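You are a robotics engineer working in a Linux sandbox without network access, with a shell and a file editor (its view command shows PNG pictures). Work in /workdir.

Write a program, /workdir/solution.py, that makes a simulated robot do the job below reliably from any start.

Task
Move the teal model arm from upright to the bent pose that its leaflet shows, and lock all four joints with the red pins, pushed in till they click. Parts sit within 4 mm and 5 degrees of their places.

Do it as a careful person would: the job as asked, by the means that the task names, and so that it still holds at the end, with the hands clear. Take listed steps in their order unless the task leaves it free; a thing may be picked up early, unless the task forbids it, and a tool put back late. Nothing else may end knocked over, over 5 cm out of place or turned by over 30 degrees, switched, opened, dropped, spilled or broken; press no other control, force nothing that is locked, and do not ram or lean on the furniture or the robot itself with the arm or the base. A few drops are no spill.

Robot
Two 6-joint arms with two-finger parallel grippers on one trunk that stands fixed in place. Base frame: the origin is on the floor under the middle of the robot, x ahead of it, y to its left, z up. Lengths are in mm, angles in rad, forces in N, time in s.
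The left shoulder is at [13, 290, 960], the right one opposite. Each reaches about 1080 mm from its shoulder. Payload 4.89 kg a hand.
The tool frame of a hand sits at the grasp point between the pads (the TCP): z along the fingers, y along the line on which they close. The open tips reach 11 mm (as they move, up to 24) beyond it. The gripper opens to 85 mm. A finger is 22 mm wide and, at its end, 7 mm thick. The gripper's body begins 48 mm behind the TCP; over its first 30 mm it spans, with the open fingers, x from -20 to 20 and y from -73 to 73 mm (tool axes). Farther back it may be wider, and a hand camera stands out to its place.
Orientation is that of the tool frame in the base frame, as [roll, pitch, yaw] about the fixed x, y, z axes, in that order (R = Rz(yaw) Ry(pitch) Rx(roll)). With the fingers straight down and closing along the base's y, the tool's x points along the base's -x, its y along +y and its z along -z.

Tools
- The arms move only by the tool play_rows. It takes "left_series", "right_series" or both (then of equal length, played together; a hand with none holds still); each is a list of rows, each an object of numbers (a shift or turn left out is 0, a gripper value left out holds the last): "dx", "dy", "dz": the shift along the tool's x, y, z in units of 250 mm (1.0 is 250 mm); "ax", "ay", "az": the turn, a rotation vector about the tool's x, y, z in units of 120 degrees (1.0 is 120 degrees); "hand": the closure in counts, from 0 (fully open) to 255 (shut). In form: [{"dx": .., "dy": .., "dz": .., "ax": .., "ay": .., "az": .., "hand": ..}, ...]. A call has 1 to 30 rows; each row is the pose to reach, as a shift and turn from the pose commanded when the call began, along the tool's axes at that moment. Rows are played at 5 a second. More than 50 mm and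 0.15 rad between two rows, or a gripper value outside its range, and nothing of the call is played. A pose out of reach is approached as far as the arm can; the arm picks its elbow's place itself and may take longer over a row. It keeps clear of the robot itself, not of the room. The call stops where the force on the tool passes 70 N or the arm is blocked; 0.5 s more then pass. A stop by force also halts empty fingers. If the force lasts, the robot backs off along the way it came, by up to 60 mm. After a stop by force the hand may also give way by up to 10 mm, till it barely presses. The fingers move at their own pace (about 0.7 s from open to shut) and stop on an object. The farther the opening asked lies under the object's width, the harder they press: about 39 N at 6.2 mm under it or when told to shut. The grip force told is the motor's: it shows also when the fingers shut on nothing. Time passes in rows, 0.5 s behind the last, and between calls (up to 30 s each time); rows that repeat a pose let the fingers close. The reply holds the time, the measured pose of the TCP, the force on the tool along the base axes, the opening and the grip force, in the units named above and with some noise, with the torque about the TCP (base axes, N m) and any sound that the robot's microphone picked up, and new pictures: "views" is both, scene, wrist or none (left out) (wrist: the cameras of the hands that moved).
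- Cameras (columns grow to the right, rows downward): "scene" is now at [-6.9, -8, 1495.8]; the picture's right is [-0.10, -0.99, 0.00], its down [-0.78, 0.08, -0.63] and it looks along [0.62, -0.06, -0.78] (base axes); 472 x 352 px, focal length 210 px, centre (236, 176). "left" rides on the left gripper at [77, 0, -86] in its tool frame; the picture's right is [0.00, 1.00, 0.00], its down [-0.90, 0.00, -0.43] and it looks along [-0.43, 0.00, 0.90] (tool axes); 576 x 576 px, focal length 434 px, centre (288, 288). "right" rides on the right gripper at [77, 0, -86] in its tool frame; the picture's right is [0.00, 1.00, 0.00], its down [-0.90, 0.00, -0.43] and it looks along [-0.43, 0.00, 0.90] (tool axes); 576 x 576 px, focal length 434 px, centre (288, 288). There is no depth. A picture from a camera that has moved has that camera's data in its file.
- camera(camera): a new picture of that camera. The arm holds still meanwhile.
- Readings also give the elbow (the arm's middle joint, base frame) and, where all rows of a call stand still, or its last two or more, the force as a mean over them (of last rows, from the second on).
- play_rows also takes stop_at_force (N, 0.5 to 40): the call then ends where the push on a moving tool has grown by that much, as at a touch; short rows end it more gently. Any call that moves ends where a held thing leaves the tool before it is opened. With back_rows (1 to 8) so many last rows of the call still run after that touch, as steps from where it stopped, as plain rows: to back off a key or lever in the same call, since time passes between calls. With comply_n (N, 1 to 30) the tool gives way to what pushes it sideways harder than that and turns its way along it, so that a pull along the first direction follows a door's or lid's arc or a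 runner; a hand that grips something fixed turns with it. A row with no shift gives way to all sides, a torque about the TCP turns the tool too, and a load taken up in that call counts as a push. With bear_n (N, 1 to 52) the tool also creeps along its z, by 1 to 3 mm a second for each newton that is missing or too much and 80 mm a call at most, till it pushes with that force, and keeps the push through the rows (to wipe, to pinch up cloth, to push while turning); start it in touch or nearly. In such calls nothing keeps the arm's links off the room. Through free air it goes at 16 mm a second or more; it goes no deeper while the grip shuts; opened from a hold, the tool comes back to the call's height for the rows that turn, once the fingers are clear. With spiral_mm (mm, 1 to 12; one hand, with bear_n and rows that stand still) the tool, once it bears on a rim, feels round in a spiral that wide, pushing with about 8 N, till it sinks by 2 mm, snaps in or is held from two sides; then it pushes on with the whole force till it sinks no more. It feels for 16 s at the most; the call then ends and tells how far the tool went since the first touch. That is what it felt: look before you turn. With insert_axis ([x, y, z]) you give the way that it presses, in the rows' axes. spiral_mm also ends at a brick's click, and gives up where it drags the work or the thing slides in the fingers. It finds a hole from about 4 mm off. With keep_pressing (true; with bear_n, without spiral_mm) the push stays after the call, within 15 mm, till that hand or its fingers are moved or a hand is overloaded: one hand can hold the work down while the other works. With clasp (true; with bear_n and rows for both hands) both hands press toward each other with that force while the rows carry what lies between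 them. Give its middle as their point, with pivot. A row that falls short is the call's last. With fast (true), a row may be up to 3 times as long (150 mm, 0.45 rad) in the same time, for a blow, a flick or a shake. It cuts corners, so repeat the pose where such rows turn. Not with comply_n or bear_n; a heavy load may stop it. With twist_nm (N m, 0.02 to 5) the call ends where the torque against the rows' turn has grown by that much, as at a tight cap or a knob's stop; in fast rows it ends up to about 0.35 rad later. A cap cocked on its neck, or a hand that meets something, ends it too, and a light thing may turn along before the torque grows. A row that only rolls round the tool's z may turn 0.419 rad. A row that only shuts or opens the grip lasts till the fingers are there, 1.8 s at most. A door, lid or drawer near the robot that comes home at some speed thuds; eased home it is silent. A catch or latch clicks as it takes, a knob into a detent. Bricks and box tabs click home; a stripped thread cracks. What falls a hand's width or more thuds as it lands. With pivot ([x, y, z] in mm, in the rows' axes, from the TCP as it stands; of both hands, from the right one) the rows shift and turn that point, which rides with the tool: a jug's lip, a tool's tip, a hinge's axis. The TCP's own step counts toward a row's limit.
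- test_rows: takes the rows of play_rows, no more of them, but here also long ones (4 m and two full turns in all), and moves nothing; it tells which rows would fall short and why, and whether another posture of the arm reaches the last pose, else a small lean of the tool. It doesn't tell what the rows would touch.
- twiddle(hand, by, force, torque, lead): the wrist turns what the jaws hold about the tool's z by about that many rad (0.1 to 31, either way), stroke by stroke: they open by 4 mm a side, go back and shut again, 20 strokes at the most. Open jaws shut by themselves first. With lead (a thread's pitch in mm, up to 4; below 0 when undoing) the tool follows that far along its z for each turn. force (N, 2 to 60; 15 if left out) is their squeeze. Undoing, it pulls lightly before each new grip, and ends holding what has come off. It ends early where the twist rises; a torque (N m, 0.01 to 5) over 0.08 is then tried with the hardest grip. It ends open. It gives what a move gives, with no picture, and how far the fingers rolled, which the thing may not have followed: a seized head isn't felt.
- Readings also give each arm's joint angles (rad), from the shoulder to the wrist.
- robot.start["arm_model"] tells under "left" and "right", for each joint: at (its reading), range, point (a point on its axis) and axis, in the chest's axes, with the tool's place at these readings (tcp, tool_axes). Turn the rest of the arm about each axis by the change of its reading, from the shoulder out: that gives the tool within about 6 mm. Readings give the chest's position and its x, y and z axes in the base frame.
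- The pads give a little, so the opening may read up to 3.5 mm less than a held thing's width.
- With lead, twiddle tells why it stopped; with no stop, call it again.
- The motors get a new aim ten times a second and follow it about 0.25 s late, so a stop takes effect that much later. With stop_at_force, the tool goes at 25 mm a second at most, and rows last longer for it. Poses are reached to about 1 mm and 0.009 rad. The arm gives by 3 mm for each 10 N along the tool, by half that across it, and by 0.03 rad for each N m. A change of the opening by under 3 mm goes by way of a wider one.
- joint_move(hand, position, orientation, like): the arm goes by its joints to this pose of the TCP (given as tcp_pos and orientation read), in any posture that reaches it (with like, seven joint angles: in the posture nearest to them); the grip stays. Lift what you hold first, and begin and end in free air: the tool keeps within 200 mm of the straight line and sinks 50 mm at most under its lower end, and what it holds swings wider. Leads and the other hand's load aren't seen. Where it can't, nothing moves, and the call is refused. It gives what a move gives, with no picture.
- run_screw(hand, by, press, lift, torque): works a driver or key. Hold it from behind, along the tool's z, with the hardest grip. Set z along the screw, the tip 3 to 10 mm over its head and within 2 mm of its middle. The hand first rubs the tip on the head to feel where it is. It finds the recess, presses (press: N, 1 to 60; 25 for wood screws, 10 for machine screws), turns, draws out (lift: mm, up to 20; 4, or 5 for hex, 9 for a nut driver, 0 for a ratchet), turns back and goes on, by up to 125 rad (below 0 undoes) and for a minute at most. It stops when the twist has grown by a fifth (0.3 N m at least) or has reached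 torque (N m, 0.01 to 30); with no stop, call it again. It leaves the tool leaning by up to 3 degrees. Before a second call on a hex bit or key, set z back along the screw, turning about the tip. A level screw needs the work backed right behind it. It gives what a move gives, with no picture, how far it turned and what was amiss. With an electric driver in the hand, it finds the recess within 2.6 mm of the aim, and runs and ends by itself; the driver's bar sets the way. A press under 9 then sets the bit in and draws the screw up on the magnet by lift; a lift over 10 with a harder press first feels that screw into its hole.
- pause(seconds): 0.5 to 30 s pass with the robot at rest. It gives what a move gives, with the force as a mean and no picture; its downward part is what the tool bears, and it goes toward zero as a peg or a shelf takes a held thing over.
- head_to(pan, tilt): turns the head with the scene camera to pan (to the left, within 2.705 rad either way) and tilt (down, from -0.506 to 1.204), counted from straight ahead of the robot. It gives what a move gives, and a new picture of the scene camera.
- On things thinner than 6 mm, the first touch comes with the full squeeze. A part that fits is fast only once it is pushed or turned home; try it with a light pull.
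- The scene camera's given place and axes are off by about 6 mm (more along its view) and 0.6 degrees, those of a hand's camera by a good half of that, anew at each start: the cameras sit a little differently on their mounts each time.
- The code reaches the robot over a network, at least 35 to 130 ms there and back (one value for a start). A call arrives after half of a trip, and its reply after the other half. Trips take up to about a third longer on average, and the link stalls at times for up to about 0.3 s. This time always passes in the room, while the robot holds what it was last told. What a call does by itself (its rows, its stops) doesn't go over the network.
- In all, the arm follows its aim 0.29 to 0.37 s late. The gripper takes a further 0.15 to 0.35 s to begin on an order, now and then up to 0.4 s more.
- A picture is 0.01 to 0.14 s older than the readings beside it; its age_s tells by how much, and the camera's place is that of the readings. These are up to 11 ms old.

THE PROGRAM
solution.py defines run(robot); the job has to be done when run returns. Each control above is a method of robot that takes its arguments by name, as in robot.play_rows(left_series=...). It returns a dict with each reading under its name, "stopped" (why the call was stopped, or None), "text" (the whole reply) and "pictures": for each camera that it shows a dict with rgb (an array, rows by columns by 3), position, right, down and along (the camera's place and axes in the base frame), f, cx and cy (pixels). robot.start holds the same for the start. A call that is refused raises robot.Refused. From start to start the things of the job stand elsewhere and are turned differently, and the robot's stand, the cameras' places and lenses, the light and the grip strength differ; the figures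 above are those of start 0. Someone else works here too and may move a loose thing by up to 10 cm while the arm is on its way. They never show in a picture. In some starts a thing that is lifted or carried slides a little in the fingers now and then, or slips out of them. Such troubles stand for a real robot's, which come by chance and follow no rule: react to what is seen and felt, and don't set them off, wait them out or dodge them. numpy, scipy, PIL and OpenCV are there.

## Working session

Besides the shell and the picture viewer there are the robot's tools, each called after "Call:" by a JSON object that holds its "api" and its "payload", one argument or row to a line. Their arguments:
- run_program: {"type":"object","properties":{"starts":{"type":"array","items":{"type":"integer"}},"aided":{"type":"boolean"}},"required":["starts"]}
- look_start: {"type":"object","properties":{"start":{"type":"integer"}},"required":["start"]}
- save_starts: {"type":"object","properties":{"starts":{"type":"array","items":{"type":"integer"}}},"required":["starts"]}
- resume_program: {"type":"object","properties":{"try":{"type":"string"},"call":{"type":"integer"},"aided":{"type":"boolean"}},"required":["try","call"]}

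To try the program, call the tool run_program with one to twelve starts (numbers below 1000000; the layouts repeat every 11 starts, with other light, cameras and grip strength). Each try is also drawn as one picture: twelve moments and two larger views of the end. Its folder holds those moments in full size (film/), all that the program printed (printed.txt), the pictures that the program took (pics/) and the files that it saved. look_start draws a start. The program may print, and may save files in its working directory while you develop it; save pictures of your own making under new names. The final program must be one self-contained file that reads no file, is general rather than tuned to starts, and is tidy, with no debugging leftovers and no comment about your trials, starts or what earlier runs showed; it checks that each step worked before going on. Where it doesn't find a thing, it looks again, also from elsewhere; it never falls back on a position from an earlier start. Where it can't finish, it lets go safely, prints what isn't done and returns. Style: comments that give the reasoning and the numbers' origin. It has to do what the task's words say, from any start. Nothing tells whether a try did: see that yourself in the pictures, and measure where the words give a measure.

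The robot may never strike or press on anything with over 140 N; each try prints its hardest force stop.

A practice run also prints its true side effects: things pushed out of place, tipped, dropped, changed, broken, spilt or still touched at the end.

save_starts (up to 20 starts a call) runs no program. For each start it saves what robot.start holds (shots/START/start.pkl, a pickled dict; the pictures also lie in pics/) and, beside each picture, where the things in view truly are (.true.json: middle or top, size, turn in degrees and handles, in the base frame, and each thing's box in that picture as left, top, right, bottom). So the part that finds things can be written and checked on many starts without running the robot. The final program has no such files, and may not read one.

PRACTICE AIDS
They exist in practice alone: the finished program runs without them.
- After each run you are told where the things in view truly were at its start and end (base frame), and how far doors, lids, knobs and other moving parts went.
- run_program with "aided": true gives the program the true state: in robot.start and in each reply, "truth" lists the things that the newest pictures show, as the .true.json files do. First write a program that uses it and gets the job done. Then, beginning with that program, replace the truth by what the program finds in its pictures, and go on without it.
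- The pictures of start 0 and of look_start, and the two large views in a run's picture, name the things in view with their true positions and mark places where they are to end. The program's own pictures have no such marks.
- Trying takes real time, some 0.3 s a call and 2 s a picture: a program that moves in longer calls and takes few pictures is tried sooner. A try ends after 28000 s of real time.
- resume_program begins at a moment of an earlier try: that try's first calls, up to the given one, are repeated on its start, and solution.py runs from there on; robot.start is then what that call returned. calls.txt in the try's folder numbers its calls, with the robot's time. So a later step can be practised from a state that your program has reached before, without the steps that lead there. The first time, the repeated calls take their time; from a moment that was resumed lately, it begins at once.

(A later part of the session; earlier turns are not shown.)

```bash
cd /workdir/dev; wc -l src/*.py; cat build.sh; cat src/00_head.py src/10_arm.py
```

```text
   54 src/00_head.py
  138 src/10_arm.py
  130 src/20_picture.py
  246 src/30_model.py
  140 src/40_pin.py
  173 src/50_room.py
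  149 src/60_job.py
   75 src/62_bend.py
  192 src/64_fetch.py
  163 src/66_set.py
 1460 total
cd /workdir/dev; cat src/*.py $1 harness.py > ../solution.py; python -m py_compile ../solution.py
"""Bend the teal model arm to its red marks and lock each joint with a red pin.

The leaflet's order is: turntable, pin, shoulder, pin, elbow, pin, wrist, pin.
The left hand turns the joints; the right hand watches, fetches and sets the pins.
Lengths are in mm, forces in N, angles in rad; vectors are in the base frame
unless a comment names another frame.
"""
import itertools
from collections import namedtuple
from functools import cached_property, lru_cache

import cv2
import numpy as np
from scipy import ndimage
from scipy.optimize import least_squares
from scipy.spatial.transform import Rotation

X, Y, Z = np.eye(3)
DEG = np.pi / 180


class Failed(Exception):
    """A step could not be done; the text says which."""


def norm(v):
    return np.linalg.norm(v, axis=-1)


def unit(v):
    v = np.asarray(v, float)
    return v / (norm(v)[..., None] + 1e-12)


def turn(vector):
    return Rotation.from_rotvec(vector).as_matrix()


def rotvec(matrix):
    return Rotation.from_matrix(matrix).as_rotvec()


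def circle(count):
    """Level unit vectors, evenly spread."""
    angles = np.arange(count) * 2 * np.pi / count
    return np.c_[np.cos(angles), np.sin(angles), 0 * angles]


def frame(z, x):
    """Axes (as columns) with this z, and with x as near to the given one as it can be."""
    z = unit(z)
    x = unit(x - z * (x @ z))
    return np.column_stack([x, np.cross(z, x), z])


# ---------------------------------------------------------------- the robot's arms

def tip_reach(opening):
    """How far the fingertips reach beyond the TCP; they swing forward as they close."""
    return float(np.interp(opening, [18, 28, 40, 60, 85], [24.3, 23.8, 22.6, 19, 11]))


class Arm:
    """One arm: its readings, its kinematics and moves given as poses in the base frame."""

    MOVING = [0, 1, 3, 4, 5, 6]  # the third of the seven readings is no joint

    def __init__(self, robot, side, readings):
        self.robot, self.side, self.readings = robot, side, readings
        model = readings["arm_model"][side]
        origin = np.array(readings["chest position"])
        axes = np.array(readings["chest axes"])
        self.rest = np.array(model["at"])[self.MOVING]
        self.points = origin + np.array(model["point"])[self.MOVING] @ axes
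        self.axes = np.array(model["axis"])[self.MOVING] @ axes
        self.rest_tcp = origin + np.array(model["tcp"]) @ axes
        self.rest_axes = (np.array(model["tool_axes"]) @ axes).T
        self.stopped = None
        self.snapped = False  # the microphone's word for a pin's click
        self.load = None  # the pin in the fingers, in the tool's frame
        self.load_width = 0

    def read(self, name):
        return np.array(self.readings[f"{self.side}_{name}"], float)

    @property
    def pose(self):
        return self.read("tcp_pos"), Rotation.from_euler("xyz", self.read("orientation")).as_matrix()

    @property
    def opening(self):
        return float(self.read("grip_width"))

    @property
    def lost(self):
        return "left the tool" in (self.stopped or "")

    def holds(self):
        """Whether the pin is still there; the opening reads up to 3.5 mm under the held width."""
        if self.lost or not -4 < self.opening - self.load_width < 2.5:
            self.load = None
        return self.load is not None

    def forward(self, joints):
        """TCP, tool axes, and each joint's point and axis at these joint angles."""
        rot, shift, points, axes = np.eye(3), np.zeros(3), [], []
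        for point, axis, step in zip(self.points, self.axes, turn(self.axes * (joints - self.rest)[:, None])):
            points.append(rot @ point + shift)
            axes.append(rot @ axis)
            shift = shift + rot @ (point - step @ point)
            rot = rot @ step
        return rot @ self.rest_tcp + shift, rot @ self.rest_axes, np.array(points), np.array(axes)

    def inverse(self, p, rot):
        """Joint angles for a pose in the posture the arm started in, or None."""
        joints = self.rest.copy()
        for _ in range(40):
            tcp, now, points, axes = self.forward(joints)
            # Position and pointing only (300 mm weigh as 1 rad); the last joint is the roll.
            error = np.r_[(p - tcp) / 300, rot[:, 2] - now[:, 2]]
            if norm(error) < 1e-3:
                joints[5] += rotvec(rot @ now.T) @ axes[5]
                joints[5] = (joints[5] + np.pi) % (2 * np.pi) - np.pi
                # The roll ends at 3.05; the wrist is singular at 0 and meets the forearm past 2.6.
                return joints if abs(joints[5]) < 2.95 and 0.25 < joints[4] < 2.5 else None
            jac = np.r_[np.cross(axes, tcp - points).T / 300, np.cross(axes, now[:, 2]).T][:, :5]
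            step = np.linalg.solve(jac.T @ jac + 1e-4 * np.eye(5), jac.T @ error)
            joints[:5] += step * min(1, 0.4 / abs(step).max())
        return None

    def line(self, start, goal, step):
        """Rows along a straight line, or None if out of reach. The tool turns as it would if
        the joints moved evenly, which takes the roll round the way that its range allows."""
        (p0, r0), (p1, r1) = start, goal
        angle = norm(rotvec(r1 @ r0.T))
        if angle < 0.1:
            count = int(norm(p1 - p0) / step) + 1
            return [(p0 + (p1 - p0) * s, turn(rotvec(r1 @ r0.T) * s) @ r0) for s in np.arange(1, count + 1) / count]
        here = norm(p0 - self.pose[0]) < 1e-6 and np.allclose(r0, self.pose[1])
        q0 = self.read("joint angles")[self.MOVING] if here else self.inverse(p0, r0)
        q1 = self.inverse(p1, r1)
        if q0 is None or q1 is None:
            return None
        off0, off1 = (rotvec(r @ self.forward(q)[1].T) for r, q in ((r0, q0), (r1, q1)))
        count = int(max(norm(p1 - p0) / step, angle / 0.13)) + 1
        while True:
            rows = [(p0 + (p1 - p0) * s, turn(off0 + (off1 - off0) * s) @ self.forward(q0 + (q1 - q0) * s)[1])
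                    for s in np.arange(count + 1) / count]
            largest = max(norm(rotvec(b[1] @ a[1].T)) for a, b in zip(rows, rows[1:]))
            if largest < 0.14:  # a row may turn 0.15 rad
                return rows[1:]
            count = int(count * largest / 0.135) + 1

    def play(self, poses, opening=None, **options):
        """Play the poses as rows, 30 to a call; True unless a call was stopped."""
        base = self.pose
        for first in range(0, len(poses), 30):
            rows = []
            for p, rot in poses[first:first + 30]:
                values = np.r_[base[1].T @ (p - base[0]) / 250, rotvec(base[1].T @ rot) / (120 * DEG)]
                rows.append(dict(zip(("dx", "dy", "dz", "ax", "ay", "az"), values.tolist())))
                if opening is not None:  # 255 counts close 85.3 mm
                    rows[-1]["hand"] = int(np.clip(round(255 * (1 - opening / 85.3)), 0, 255))
            reply = self.robot.play_rows(**{self.side + "_series": rows}, **options)
            self.readings.update(reply)
            self.stopped = reply["stopped"]
            self.snapped |= "snap" in reply["text"]
            if self.stopped:
                return False
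            base = p, rot
        return True

    def move(self, p, rot=None, step=40, **options):
        """A straight move; the last pose is repeated because the arm follows 0.3 s late."""
        rows = self.line(self.pose, (p, self.pose[1] if rot is None else rot), step)
        if rows is None:
            raise Failed(f"a pose is out of the {self.side} arm's reach")
        return self.play(rows + rows[-1:], **options)

    def settle(self, p, rot, within=0.9, **options):
        """The joints stick and slip by about 1 mm, so aim again until the reading is near."""
        for _ in range(4):
            if norm(p - self.pose[0]) < within and norm(rotvec(rot @ self.pose[1].T)) < 0.015:
                break
            if not self.move(p, rot, **options):
                return False
        return True

    def grip(self, opening):
        """The fingers need up to 0.75 s to begin and 0.7 s to travel."""
        self.play([self.pose] * 4, opening)
```

```bash
cd /workdir/dev; cat src/20_picture.py src/30_model.py src/40_pin.py
```

```text
# ---------------------------------------------------------------- pictures

# Hue is ((G + B) / 2 - R) over brightness: near +1 on teal, below -1 on red, and
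# within 0.3 of zero on table, paper and steel whatever the light's colour.
TEAL, RED = 0.35, -0.55


class Picture:
    """A picture with its camera. `mount` is the camera's error on its mount (three shifts
    and three turns in its own axes), shared by its pictures and refined as the job goes on."""

    def __init__(self, data, mount, hand=None, fingers=()):
        self.rgb = data["rgb"].astype(np.float32)
        self.position = np.array(data["position"], float)
        self.axes = np.column_stack([data["right"], data["down"], data["along"]])
        self.focal, self.centre = data["f"], np.array([data["cx"], data["cy"]])
        self.size = np.array(self.rgb.shape[1::-1])
        self.mount, self.hand, self.fingers = mount, hand, fingers
        self.tint = self.rgb @ np.float32([-1, 0.5, 0.5])
        self.hue = self.tint / (self.rgb.mean(2) + 12)  # 12 keeps noise in the dark from counting

    def view(self, mount=None):
        mount = self.mount if mount is None else mount
        return self.position + self.axes @ mount[:3], self.axes @ turn(mount[3:])

    def project(self, points, mount=None):
        eye, axes = self.view(mount)
        local = (points - eye) @ axes
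        return self.centre + self.focal * local[..., :2] / np.maximum(local[..., 2:], 1)

    def rays(self, pixels):
        flat = (np.asarray(pixels, float) - self.centre) / self.focal
        return unit(np.concatenate([flat, np.ones_like(flat[..., :1])], -1) @ self.view()[1].T)

    def at_height(self, pixel, z):
        eye, ray = self.view()[0], self.rays(pixel)
        return eye + ray * (z - eye[2]) / min(ray[2], -1e-3)

    def inside(self, pixels, border=0):
        return ((pixels > border) & (pixels < self.size - border)).all(-1)

    @staticmethod
    def sample(image, pixels):
        """Interpolated values; a pixel's middle lies at +0.5."""
        if image.ndim == 3:
            return np.stack([Picture.sample(image[..., k], pixels) for k in range(3)], -1)
        return ndimage.map_coordinates(image, [pixels[..., 1] - 0.5, pixels[..., 0] - 0.5], order=1)

    @cached_property
    def red(self):
        return ndimage.binary_fill_holes(ndimage.binary_opening(self.hue < RED, iterations=2))

    @cached_property
    def red_outline(self):
        """Points on the rims of the red patches, each where the colour is halfway from the
        patch's to that beside it."""
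        rows, cols = np.nonzero(self.red & ~ndimage.binary_erosion(self.red))
        slope = [ndimage.gaussian_filter(self.red.astype(np.float32), 2, order=o)[rows, cols] for o in ((0, 1), (1, 0))]
        outward = -unit(np.stack(slope, -1))
        pixels = np.c_[cols, rows] + 0.5 + outward / 2
        colours = self.sample(self.rgb, pixels[:, None] + outward[:, None] * np.linspace(-2.5, 2.5, 11)[:, None])
        change = colours[:, -1] - colours[:, 0]
        share = np.einsum("nsc,nc->ns", colours - colours[:, :1], change) / (norm(change)[:, None] ** 2 + 1)
        shift = 3.2 - np.clip(share, 0, 1).sum(1) * 0.5  # 2.75 px, and 0.45 for the rim's shade
        return (pixels + outward * shift[:, None])[(norm(change) > 12) & self.inside(pixels, 4)]

    @cached_property
    def table_colour(self):
        """The mask of the bare table. Its beige is the picture's commonest colour, and about
        0.03 yellower than paper, steel or grey in the same light."""
        smooth = cv2.GaussianBlur(self.rgb, (0, 0), 1.2)
        yellow = (smooth[..., 1] - smooth[..., 2]) / (smooth.sum(2) + 6)
        plain = (abs(self.hue) < 0.4) & (smooth.mean(2) > 18)
        lit = yellow[plain & (smooth.mean(2) > 55)]
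        return plain & (yellow > (np.percentile(lit, 70) if len(lit) else 1) - 0.016)

    def cover(self, solids, grow):
        """The mask of pixels that these solids, grown by some mm, may hide."""
        mask = np.zeros(self.hue.shape, np.uint8)
        for solid in solids:
            outline = np.clip(self.project(solid.corners(grow)), -5000, 5000).astype(np.int32)
            cv2.fillConvexPoly(mask, cv2.convexHull(outline), 1)
        return mask > 0


class Solid:
    """A box, or a cylinder about its own z, given by its middle, axes and half sizes."""

    def __init__(self, middle, half, axes=np.eye(3), cylinder=False):
        self.middle, self.half = np.array(middle, float), np.array(half, float)
        self.axes, self.cylinder = axes, cylinder

    @classmethod
    def between(cls, low, high):
        return cls(np.add(low, high) / 2, abs(np.subtract(high, low)) / 2)

    @classmethod
    def rod(cls, start, end, radius):
        along = np.subtract(end, start, dtype=float)
        axes = frame(along, np.eye(3)[abs(along).argmin()])
        return cls(np.add(start, end) / 2, (radius, radius, norm(along) / 2), axes, True)

    def placed(self, origin, axes):
        return Solid(origin + axes @ self.middle, self.half, axes @ self.axes, self.cylinder)

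    def corners(self, grow=0):
        if self.cylinder:
            signs = np.r_[circle(16) - Z, circle(16) + Z]
        else:
            signs = np.array(list(itertools.product((-1, 1), repeat=3)))
        return self.middle + (signs * (self.half + grow)) @ self.axes.T

    def skin(self, spacing):
        """Points on the surface, corners included."""
        ticks = [np.linspace(-1, 1, int(2 * h / spacing) + 2) for h in self.half]
        grid = np.array(list(itertools.product(*ticks)))
        grid = grid[abs(grid).max(1) > 0.999]
        if self.cylinder:
            grid[:, :2] /= np.maximum(norm(grid[:, :2]), 1)[:, None]
        return self.middle + (grid * self.half) @ self.axes.T

    def distance(self, points):
        local = abs((points - self.middle) @ self.axes)
        if self.cylinder:
            over = np.stack([norm(local[..., :2]), local[..., 2]], -1) - self.half[1:]
        else:
            over = local - self.half
        return norm(np.maximum(over, 0)) + np.minimum(over.max(-1), 0)


# ---------------------------------------------------------------- the model arm

# Its frame stands on the table under the turntable's axis, x to its back, y to its left.
# Parts: 0 base, 1 turntable, 2 upper link, 3 forearm, 4 hand. A link's frame lies on its
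# pivot and mid-plane, z along it. All sizes were measured in the hand cameras' pictures.
JOINTS = ("turntable", "shoulder", "elbow", "wrist")
BENT = np.array([0, 35, 75, 70]) * DEG  # where the leaflet's red marks are
RANGES = np.array([(-20, 65), (-15, 55), (-15, 95), (-15, 90)]) * DEG
PIVOTS = np.array([(12, 0, 88), (-10, 0, 86), (-10, 0, 82)], float)  # each in the part before
PLATE_HALF, PLATE_TOP = 70, 8
DRUM_RADIUS, DISC_BOTTOM, DISC_TOP = 54.7, 38.6, 47
DISC_BUSH = np.array([-33.5, -31.4, 50])  # the middle of each bush's mouth
LINK_BUSH = np.array([-7.2, 0, 24])
BUSH_RADIUS, HUB_RADIUS, HUB_FACE = 7.45, 10.45, -6.2
LINK_HALF, LINK_FACE = 15.8, -4
DIAL_RADIUS, DIAL_FACE = 36, 6
MARK_HALF, MARK_FROM, MARK_TO = 1.9, 27, 35.4


def model_edges():
    """Points on the model's coloured edges. Each row: part; kind (0 teal inside, 1 teal
    outside, 2 red inside); the point on the near and on the far rim; the outward normal;
    the tangent."""
    rows = []

    def add(part, kind, axes, near, far, points, normals):
        axes = np.array(axes)
        for point, normal in zip(points @ axes[:2], normals @ axes[:2]):
            rows.append((part, kind, *(point + near * axes[2]), *(point + far * axes[2]),
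                         *normal, *np.cross(axes[2], normal)))

    def arc(middle, radius, count, first=0, last=360):
        angles = (first + (last - first) * (np.arange(count) + 0.5) / count) * DEG
        normals = np.c_[np.cos(angles), np.sin(angles)]
        return middle + radius * normals, normals

    def sides(start, end, half, count):
        along = unit(np.subtract(end, start))
        normals = np.repeat([(along[1], -along[0]), (-along[1], along[0])], count, 0)
        return np.tile(np.linspace(start, end, count), (2, 1)) + half * normals, normals

    front, top = (Y, Z, X), (X, Y, Z)
    for k, pivot in enumerate(PIVOTS):
        add(2 + k, 0, front, LINK_FACE, -LINK_FACE, *sides((0, 2), (0, 28), LINK_HALF, 10))
        for first in (180, 305):
            add(2 + k, 0, front, LINK_FACE, -LINK_FACE, *arc(0, LINK_HALF, 4, first, first + 55))
        add(2 + k, 1, front, LINK_FACE, LINK_BUSH[0], *arc(LINK_BUSH[1:], BUSH_RADIUS, 20))
        add(2 + k, 1, front, LINK_FACE, HUB_FACE, *arc(0, HUB_RADIUS, 20))
        out = -np.array([np.sin(BENT[k + 1]), np.cos(BENT[k + 1])])
        face = pivot[0] + DIAL_FACE
        add(1 + k, 2, front, face, face,
            *sides(pivot[1:] + out * (MARK_FROM + 2), pivot[1:] + out * (MARK_TO - 2), MARK_HALF, 3))
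    add(1, 0, top, DISC_TOP, DISC_BOTTOM, *arc(0, DRUM_RADIUS, 60))
    add(1, 1, top, DISC_TOP, DISC_BUSH[2], *arc(DISC_BUSH[:2], BUSH_RADIUS, 20))
    add(1, 2, top, DISC_TOP, DISC_TOP, *sides((-44, 0), (-53, 0), MARK_HALF, 5))
    add(0, 2, front, -DRUM_RADIUS - 1, -DRUM_RADIUS - 1, *sides((0, 30), (0, 36), MARK_HALF, 5))
    return np.array(rows)


def model_solids():
    """The model's bulk, part by part, for keeping clear of it."""
    def dial(pivot):
        return Solid.rod(pivot + X * DIAL_FACE, pivot + X * (DIAL_FACE + 8), DIAL_RADIUS)

    def link(length):
        return [Solid.between((LINK_FACE, -LINK_HALF, -20), (-LINK_FACE, LINK_HALF, length)),
                Solid.between((-9, -7, -30), (4, 7, 31))]  # pointer, hub bolt and bush

    bolts = [Solid.rod((x, y, 0), (x, y, 14), 6) for x in (-58, 58) for y in (-58, 58)]
    return [[Solid.between((-PLATE_HALF, -PLATE_HALF, 0), (PLATE_HALF, PLATE_HALF, PLATE_TOP)), *bolts],
            [Solid.rod((0, 0, 0), Z * DISC_TOP, DRUM_RADIUS + 1),
             Solid.between((15, -33, DISC_TOP), (33, 33, 88)), dial(PIVOTS[0])],
            [*link(55), dial(PIVOTS[1])],
            [*link(55), dial(PIVOTS[2])],
            [*link(43), Solid.between((-7, -27, 43), (7, 27, 58)), Solid.between((-5, -22, 58), (5, 22, 90))]]


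class Model:
    """Where the model stands and how it is bent, estimated together with the hand cameras'
    mounts. The state: x, y, z, yaw; four joint angles; the right mount; the left mount."""

    MOUNTS = {"right": slice(8, 14), "left": slice(14, 20)}

    def __init__(self):
        self.state = np.zeros(20)
        mount = [3, 3, 3, 0.007, 0.007, 0.007]  # as the robot's description gives them
        self.covariance = np.diag(np.square([20, 20, 20, 0.3, 0.3, 0.03, 0.03, 0.03] + mount + mount))
        self.edges, self.parts = model_edges(), model_solids()
        self.pinned = []

    @property
    def angles(self):
        return self.state[4:8]

    @property
    def table(self):
        return self.state[2]

    def frames(self, state=None):
        state = self.state if state is None else state
        turns = turn(np.array([Z * state[3], Z * state[4], -X * state[5], -X * state[6], -X * state[7]]))
        origins, axes = [state[:3].copy()] * 2, [turns[0], turns[0] @ turns[1]]
        for pivot, bend in zip(PIVOTS, turns[2:]):
            origins.append(origins[-1] + axes[-1] @ pivot)
            axes.append(axes[-1] @ bend)
        return np.array(origins), np.array(axes)

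    def point(self, local, part=0):
        origins, axes = self.frames()
        return origins[part] + axes[part] @ local

    def direction(self, local, part=0):
        return self.frames()[1][part] @ local

    def seat(self, joint):
        """The pose of a pin that is home in this joint's bush, its collar on the mouth."""
        mouth, inward = (LINK_BUSH, X) if joint else (DISC_BUSH, -Z)
        return Pin(self.point(mouth - inward * COLLAR_END, joint + 1), self.direction(inward, joint + 1))

    def solids(self):
        placed = [s.placed(o, r) for part, o, r in zip(self.parts, *self.frames()) for s in part]
        return placed + [s for joint in self.pinned for s in self.seat(joint).solids()[:2]]

    def placed_edges(self, state):
        """Near points, far points, normals and tangents of the edges in the base frame."""
        origins, axes = (v[self.edges[:, 0].astype(int)] for v in self.frames(state))
        near, far, normal, tangent = np.einsum("nij,nkj->kni", axes, self.edges[:, 2:].reshape(-1, 4, 3))
        return origins + near, origins + far, normal, tangent

    def agreement(self, state, pictures, parts):
        """A coarse score: the edges of these parts have their colours 1.5 mm to either side."""
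        near, _, normal, _ = self.placed_edges(state)
        use = np.isin(self.edges[:, 0], parts)
        kind, score = self.edges[use, 1], 0
        for picture in pictures:
            inner, outer = (picture.sample(picture.hue, picture.project((near + normal * s)[use])) for s in (-1.5, 1.5))
            score += np.select([kind == 0, kind == 1], [(inner > TEAL) & (outer < TEAL), (outer > TEAL) & (inner < TEAL)],
                               (inner < RED) & (outer > RED)).sum()
        return score

    def scan(self, pictures, step, values, parts):
        """Move the state along `step` by the value that agrees best with the pictures."""
        scores = [self.agreement(self.state + step * v, pictures, parts) for v in values]
        scores = ndimage.gaussian_filter1d(np.array(scores, float), 1) - 1e-3 * abs(values)
        self.state += step * values[scores.argmax()]

    def rough_fit(self, pictures):
        """Place the upright model, from any heading, so that points just inside its teal
        faces fall on teal and points just outside them do not."""
        ring = np.array([(np.cos(a), np.sin(a), 0) for a in np.arange(85, 276, 8) * DEG])  # the links hide the rest
        pivots = np.cumsum(PIVOTS, 0)
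        inner, outer = (np.r_[ring * radius + Z * height,
                              [p + (LINK_FACE, y, z) for p in pivots for y in (-half, half) for z in range(-5, 30, 8)]]
                        for radius, height, half in ((51, DISC_TOP, 13), (60, DISC_BOTTOM, 22)))
        # How far each pixel is from teal and from not teal; a finger may hide either.
        depths = [[ndimage.distance_transform_edt(mask & ~p.cover(p.fingers, 3)) for mask in (p.hue < TEAL, p.hue > TEAL)]
                  for p in pictures]
        start = self.state[:3].copy()

        def misplaced(x):
            rot = turn(Z * x[3])
            return np.concatenate([picture.sample(depth, picture.project(start + x[:3] + points @ rot.T))
                                   for picture, pair in zip(pictures, depths)
                                   for depth, points in zip(pair, (inner, outer))] + [x[:3] / 5])

        limits = np.array([35, 35, 35, 4])  # the first sighting is good to about 15 mm
        fits = [least_squares(misplaced, (0, 0, 0, heading), bounds=(-limits, limits), loss="cauchy", f_scale=6,
                              x_scale=(1, 1, 1, 0.02), max_nfev=40)
                for heading in np.arange(-60, 101, 20) * DEG]
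        best = min(fits, key=lambda fit: fit.cost).x
        self.state[:5] = *(start + best[:3]), 0, best[3]

    def match(self, picture, state, reach):
        """Find each edge point's edge within `reach` px along its normal in the picture."""
        near, far, normal, tangent = self.placed_edges(state)
        mount = state[self.MOUNTS[picture.hand]]
        eye, axes = picture.view(mount)
        use_far = (np.einsum("ni,ni->n", normal, eye - near) > 0) == (self.edges[:, 1] != 1)
        points = np.where(use_far[:, None], far, near)
        pixels = picture.project(points, mount)
        across = unit(picture.project(points + tangent * 0.1, mount) - pixels)[:, ::-1] * (1, -1)
        across *= np.sign(np.einsum("ni,ni->n", across, picture.project(points + normal * 0.1, mount) - pixels))[:, None]
        steps = np.arange(-reach - 4, reach + 4.1, 0.5)
        line = pixels[:, None] + across[:, None] * steps[:, None]
        kind = self.edges[:, 1:2]
        slope = np.gradient(picture.sample(picture.tint, line), axis=1) * np.where(kind == 0, -1, 1)
        hue = picture.sample(picture.hue, line)
        inner, outer = np.roll(hue, 5, 1), np.roll(hue, -5, 1)
        fitting = np.select([kind == 0, kind == 1], [(inner > TEAL) & (abs(outer) < TEAL), (outer > TEAL) & (abs(inner) < TEAL)],
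                            (inner < RED) & (outer > -TEAL))
        strength = np.where(fitting & (abs(steps) <= reach), slope, 0)
        # The edge lies at the centroid of the slope's peak.
        window = np.clip(strength.argmax(1)[:, None] + np.arange(-5, 6), 0, len(steps) - 1)
        peak = np.maximum(np.take_along_axis(slope, window, 1) - 0.2 * strength.max(1)[:, None], 0)
        shift = (peak * steps[window]).sum(1) / (peak.sum(1) + 1e-9)
        found = (strength.max(1) > 1.5) & picture.inside(pixels, 8) & ((points - eye) @ axes[:, 2] > 30)
        return found, use_far, pixels + across * shift[:, None], across

    def update(self, pictures, reaches=(6, 3, 2)):
        """Refine the state by the pictures' edges, as a Kalman filter would. Returns for each
        part how many edge points agree to within a pixel."""
        # Each picture's own pose may be off too: 0.2 mm and 0.7 mrad.
        jitter = np.tile([0.2] * 3 + [0.0007] * 3, len(pictures))
        prior = np.r_[self.state, 0 * jitter]
        known = np.diag(np.r_[np.zeros(20), jitter ** -2])
        known[:20, :20] = np.linalg.inv(self.covariance)

        def residuals(x):
            near, far = self.placed_edges(x)[:2]
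            values = []
            for picture, own, (found, use_far, seen, across) in zip(pictures, x[20:].reshape(-1, 6), matches):
                pixels = picture.project(np.where(use_far[:, None], far, near), x[self.MOUNTS[picture.hand]] + own)
                values.append(np.einsum("ni,ni->n", pixels - seen, across)[found])
            return np.concatenate(values)

        x = prior.copy()
        for reach in reaches:
            matches = [self.match(picture, x, reach) for picture in pictures]
            for _ in range(4):
                off = residuals(x)
                jac = np.stack([residuals(x + d) - off for d in np.eye(len(x)) * 1e-5], 1) / 1e-5
                # An edge is good to 0.8 px, counting its neighbours' shared error.
                weight = 1 / 0.8 ** 2 / (1 + (off / (0.3 * reach)) ** 2)
                information = jac.T @ (jac * weight[:, None]) + known
                x -= np.linalg.solve(information, jac.T @ (weight * off) + known @ (x - prior))
        self.state[:] = x[:20]
        self.covariance = np.linalg.inv(information)[:20, :20]
        parts = np.concatenate([self.edges[m[0], 0] for m in matches]).astype(int)
        return np.bincount(parts[abs(residuals(x)) < 1], minlength=5)

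    def loosen(self, spreads):
        """The joints may have moved by about this much since the last picture."""
        self.covariance[4:8, 4:8] += np.diag(np.square(spreads) * np.ones(4))


def teal_spot(picture):
    """The pixel in the middle of the widest teal patch, which is the turntable, or None.
    Teal has little red and as much blue as green, unlike the robot's caps or a green label."""
    red, green, blue = np.moveaxis(picture.rgb, 2, 0)
    mask = (picture.hue > TEAL) & (red < 0.58 * green) & (abs(blue - green) < 0.085 * (blue + green) + 1)
    depth = ndimage.distance_transform_edt(ndimage.binary_closing(mask))
    row, col = np.unravel_index(depth.argmax(), depth.shape)
    # A disc of 55 mm, half hidden and a metre away, still is 15 mrad deep.
    return np.array([col, row]) + 0.5 if depth.max() > 0.015 * picture.focal else None


# ---------------------------------------------------------------- the pins

# A pin, along its axis from the middle of its head: a red head and collar, then steel.
HEAD_RADIUS, HEAD_HALF, BEVEL = 9.0, 12.0, 2.0
COLLAR_RADIUS, COLLAR_END = 6.5, 16.0
SHAFT_RADIUS, TIP = 3.0, 36.0
HOLDER_TOP = 28  # the pin holder is the highest loose thing on the table


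class Pin:
    """A pin's pose: the middle of its head, and its axis towards the tip."""

    def __init__(self, head, axis, match=0.0):
        self.head, self.axis, self.match = head, unit(axis), match

    def at(self, along):
        return self.head + self.axis * along

    def placed(self, origin, axes):
        return Pin(origin + axes @ self.head, axes @ self.axis)

    def seen_from(self, origin, axes):
        return Pin((self.head - origin) @ axes, self.axis @ axes)

    def solids(self):
        return [Solid.rod(self.at(-HEAD_HALF), self.at(HEAD_HALF), HEAD_RADIUS),
                Solid.rod(self.at(HEAD_HALF), self.at(COLLAR_END), COLLAR_RADIUS),
                Solid.rod(self.at(COLLAR_END), self.at(TIP), SHAFT_RADIUS)]

    def miss(self, eye, rays):
        """By how many mm each ray passes the red part (negative: through it). Seen along a
        ray, a convex part's distance is the most by which the ray lies beyond one of its
        tangents; the tangents are tried every 7.5 degrees."""
        offset = eye - self.head
        side = np.cross(rays, self.axis)
        sine = norm(side)[:, None]
        side = unit(side)
        across, along = abs(side @ offset)[:, None], (np.cross(side, rays) @ offset)[:, None]
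        angle = np.linspace(0, np.pi, 25)
        beyond = along * np.cos(angle) + across * np.sin(angle)
        axial = sine * np.cos(angle)
        radial = np.sqrt(1 - np.minimum(axial ** 2, 1))
        head = ((-HEAD_HALF, HEAD_RADIUS - 1), (1 - HEAD_HALF, HEAD_RADIUS),
                (HEAD_HALF - BEVEL, HEAD_RADIUS), (HEAD_HALF, COLLAR_RADIUS))
        collar = ((0, COLLAR_RADIUS), (COLLAR_END, COLLAR_RADIUS))
        return np.min([(beyond - np.max([s * axial + r * radial for s, r in rims], 0)).max(1)
                       for rims in (head, collar)], 0)


def fit_pin(pictures, guess, loose, swing, axes=np.eye(3)):
    """Fit a pin to the red outlines. The head may leave the guess by about `loose` mm, and
    the axis by about `swing` rad, along each of the given axes. The result's `match` is the
    share of its rim that was found, in the picture with the least."""
    views = []
    for picture in pictures:
        eye, rays = picture.view()[0], picture.rays(picture.red_outline)
        rays = rays[norm(np.cross(rays, guess.at(2) - eye)) < 27]
        if len(rays) < 20:
            return Pin(guess.head, guess.axis)
        views.append((eye, rays, norm(guess.head - eye) / picture.focal))

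    def pose(x):
        return Pin(guess.head + axes @ (x[:3] * loose), guess.axis + axes @ (x[3:] * swing))

    def misses(x):
        return np.concatenate([pose(x).miss(eye, rays[::len(rays) // 100 + 1]) for eye, rays, _ in views])

    x = np.zeros(6)
    for scale in (3, 2, 2, 1.2, 1.2, 0.7, 0.7, 0.4, 0.4, 0.25, 0.25, 0.25):
        scale = max(scale, 0.6 * max(pixel for _, _, pixel in views))
        miss = misses(x)
        jac = np.stack([misses(x + d) - miss for d in np.eye(6) * 1e-3], 1) / 1e-3
        # Rims made by a finger or a neighbour lose their weight; errors of neighbouring
        # points go together, so four count as one.
        weight = 0.25 / scale ** 2 / (1 + (miss / scale / 1.5) ** 2) ** 2
        x -= np.linalg.solve(jac.T @ (jac * weight[:, None]) + np.eye(6), jac.T @ (weight * miss) + x)
    pin, shares = pose(x), []
    for eye, rays, pixel in views:
        rim = 57 + 29 * norm(np.cross(pin.axis, unit(pin.head - eye)))  # its length, end on to side on
        near = np.exp(-(pin.miss(eye, rays) / max(0.45, pixel)) ** 2).sum()
        shares.append(near * pixel * 1.1 / rim)  # rim points lie 1.1 px apart on average
    pin.match = min(shares)
    return pin


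def fit_resting(pictures, guess, model):
    """Fit a pin that rests somewhere. Nearly flat on the table or the plate, it is flat on it."""
    pin = fit_pin(pictures, guess, (4, 4, 5), (0.3, 0.3, 0.15))
    height = support(model, pin.head) + HEAD_RADIUS
    # One picture tells the distance only by the pin's size, to about 3 per cent.
    if abs(pin.axis[2]) > 0.25 or abs(pin.head[2] - height) > 0.03 * norm(pin.head - pictures[-1].position):
        return pin
    head = pictures[-1].at_height(pictures[-1].project(pin.head), height)
    flat = fit_pin(pictures, Pin(head, pin.axis * (1, 1, 0)), (3, 3, 0.3), (0.2, 0.2, 0.01))
    return flat if flat.match > 0.8 * pin.match else pin


def support(model, point):
    """The height of what lies under this point: the turntable, the base plate, or the table."""
    local = (point - model.point(0 * Z)) @ model.frames()[1][0]
    if norm(local[:2]) < DRUM_RADIUS and local[2] > DISC_TOP / 2:
        return model.table + DISC_TOP
    return model.table + PLATE_TOP * (abs(local[:2]).max() < PLATE_HALF)


def pin_at(picture, pixel, floor, model):
    """The best fit to a red patch over a floor of this height. The pin lies, pointing any way,
    on the floor or on the holder; or it stands on its head, or on its tip against something."""
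    def fitted(height, axis):
        return fit_pin([picture], Pin(picture.at_height(pixel, floor + height), axis), (6, 6, 5), (0.4, 0.4, 0.1))

    lying = max((fitted(HEAD_RADIUS, axis) for axis in circle(8)), key=lambda fit: fit.match)
    others = [fitted(HOLDER_TOP + HEAD_RADIUS, lying.axis * (1, 1, 0)), fitted(HEAD_HALF, Z), fitted(TIP + 4, -Z)]
    return fit_resting([picture], max([lying] + others, key=lambda fit: fit.match + 0.08 * (fit is lying)), model)


def find_pins(picture, model):
    """The loose pins in a picture from above, widest red patch first."""
    depth = ndimage.distance_transform_edt(picture.red)
    depth[picture.cover([s for joint in model.pinned for s in model.seat(joint).solids()], 3)] = 0
    # Paper prints pins too, but has neither table nor plate around them.
    ground = (picture.table_colour | picture.cover(model.solids()[:1], 0)) * 1.0
    pins = []
    while depth.max() > 4:
        row, col = np.unravel_index(depth.argmax(), depth.shape)
        pixel = np.array([col, row]) + 0.5
        floor = max(support(model, picture.at_height(pixel, model.table + top + HEAD_RADIUS)) for top in (0, DISC_TOP))
        place = picture.at_height(pixel, floor + HEAD_RADIUS)
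        radius = picture.focal * HEAD_RADIUS / norm(place - picture.view()[0])
        around = picture.sample(ground, picture.project(place + 40 * circle(24))).mean()
        if 0.6 < depth.max() / radius < 1.7 and around > 0.15 and picture.inside(pixel, 2 * radius):
            pin = pin_at(picture, pixel, floor, model)
            if pin.match > 0.45 and all(norm(pin.head - other.head) > 14 for other in pins):
                pins.append(pin)
                depth[picture.cover(pin.solids(), 1)] = 0
        cv2.circle(depth, (int(col), int(row)), int(depth[row, col] + 4), 0, -1)
    return pins
```

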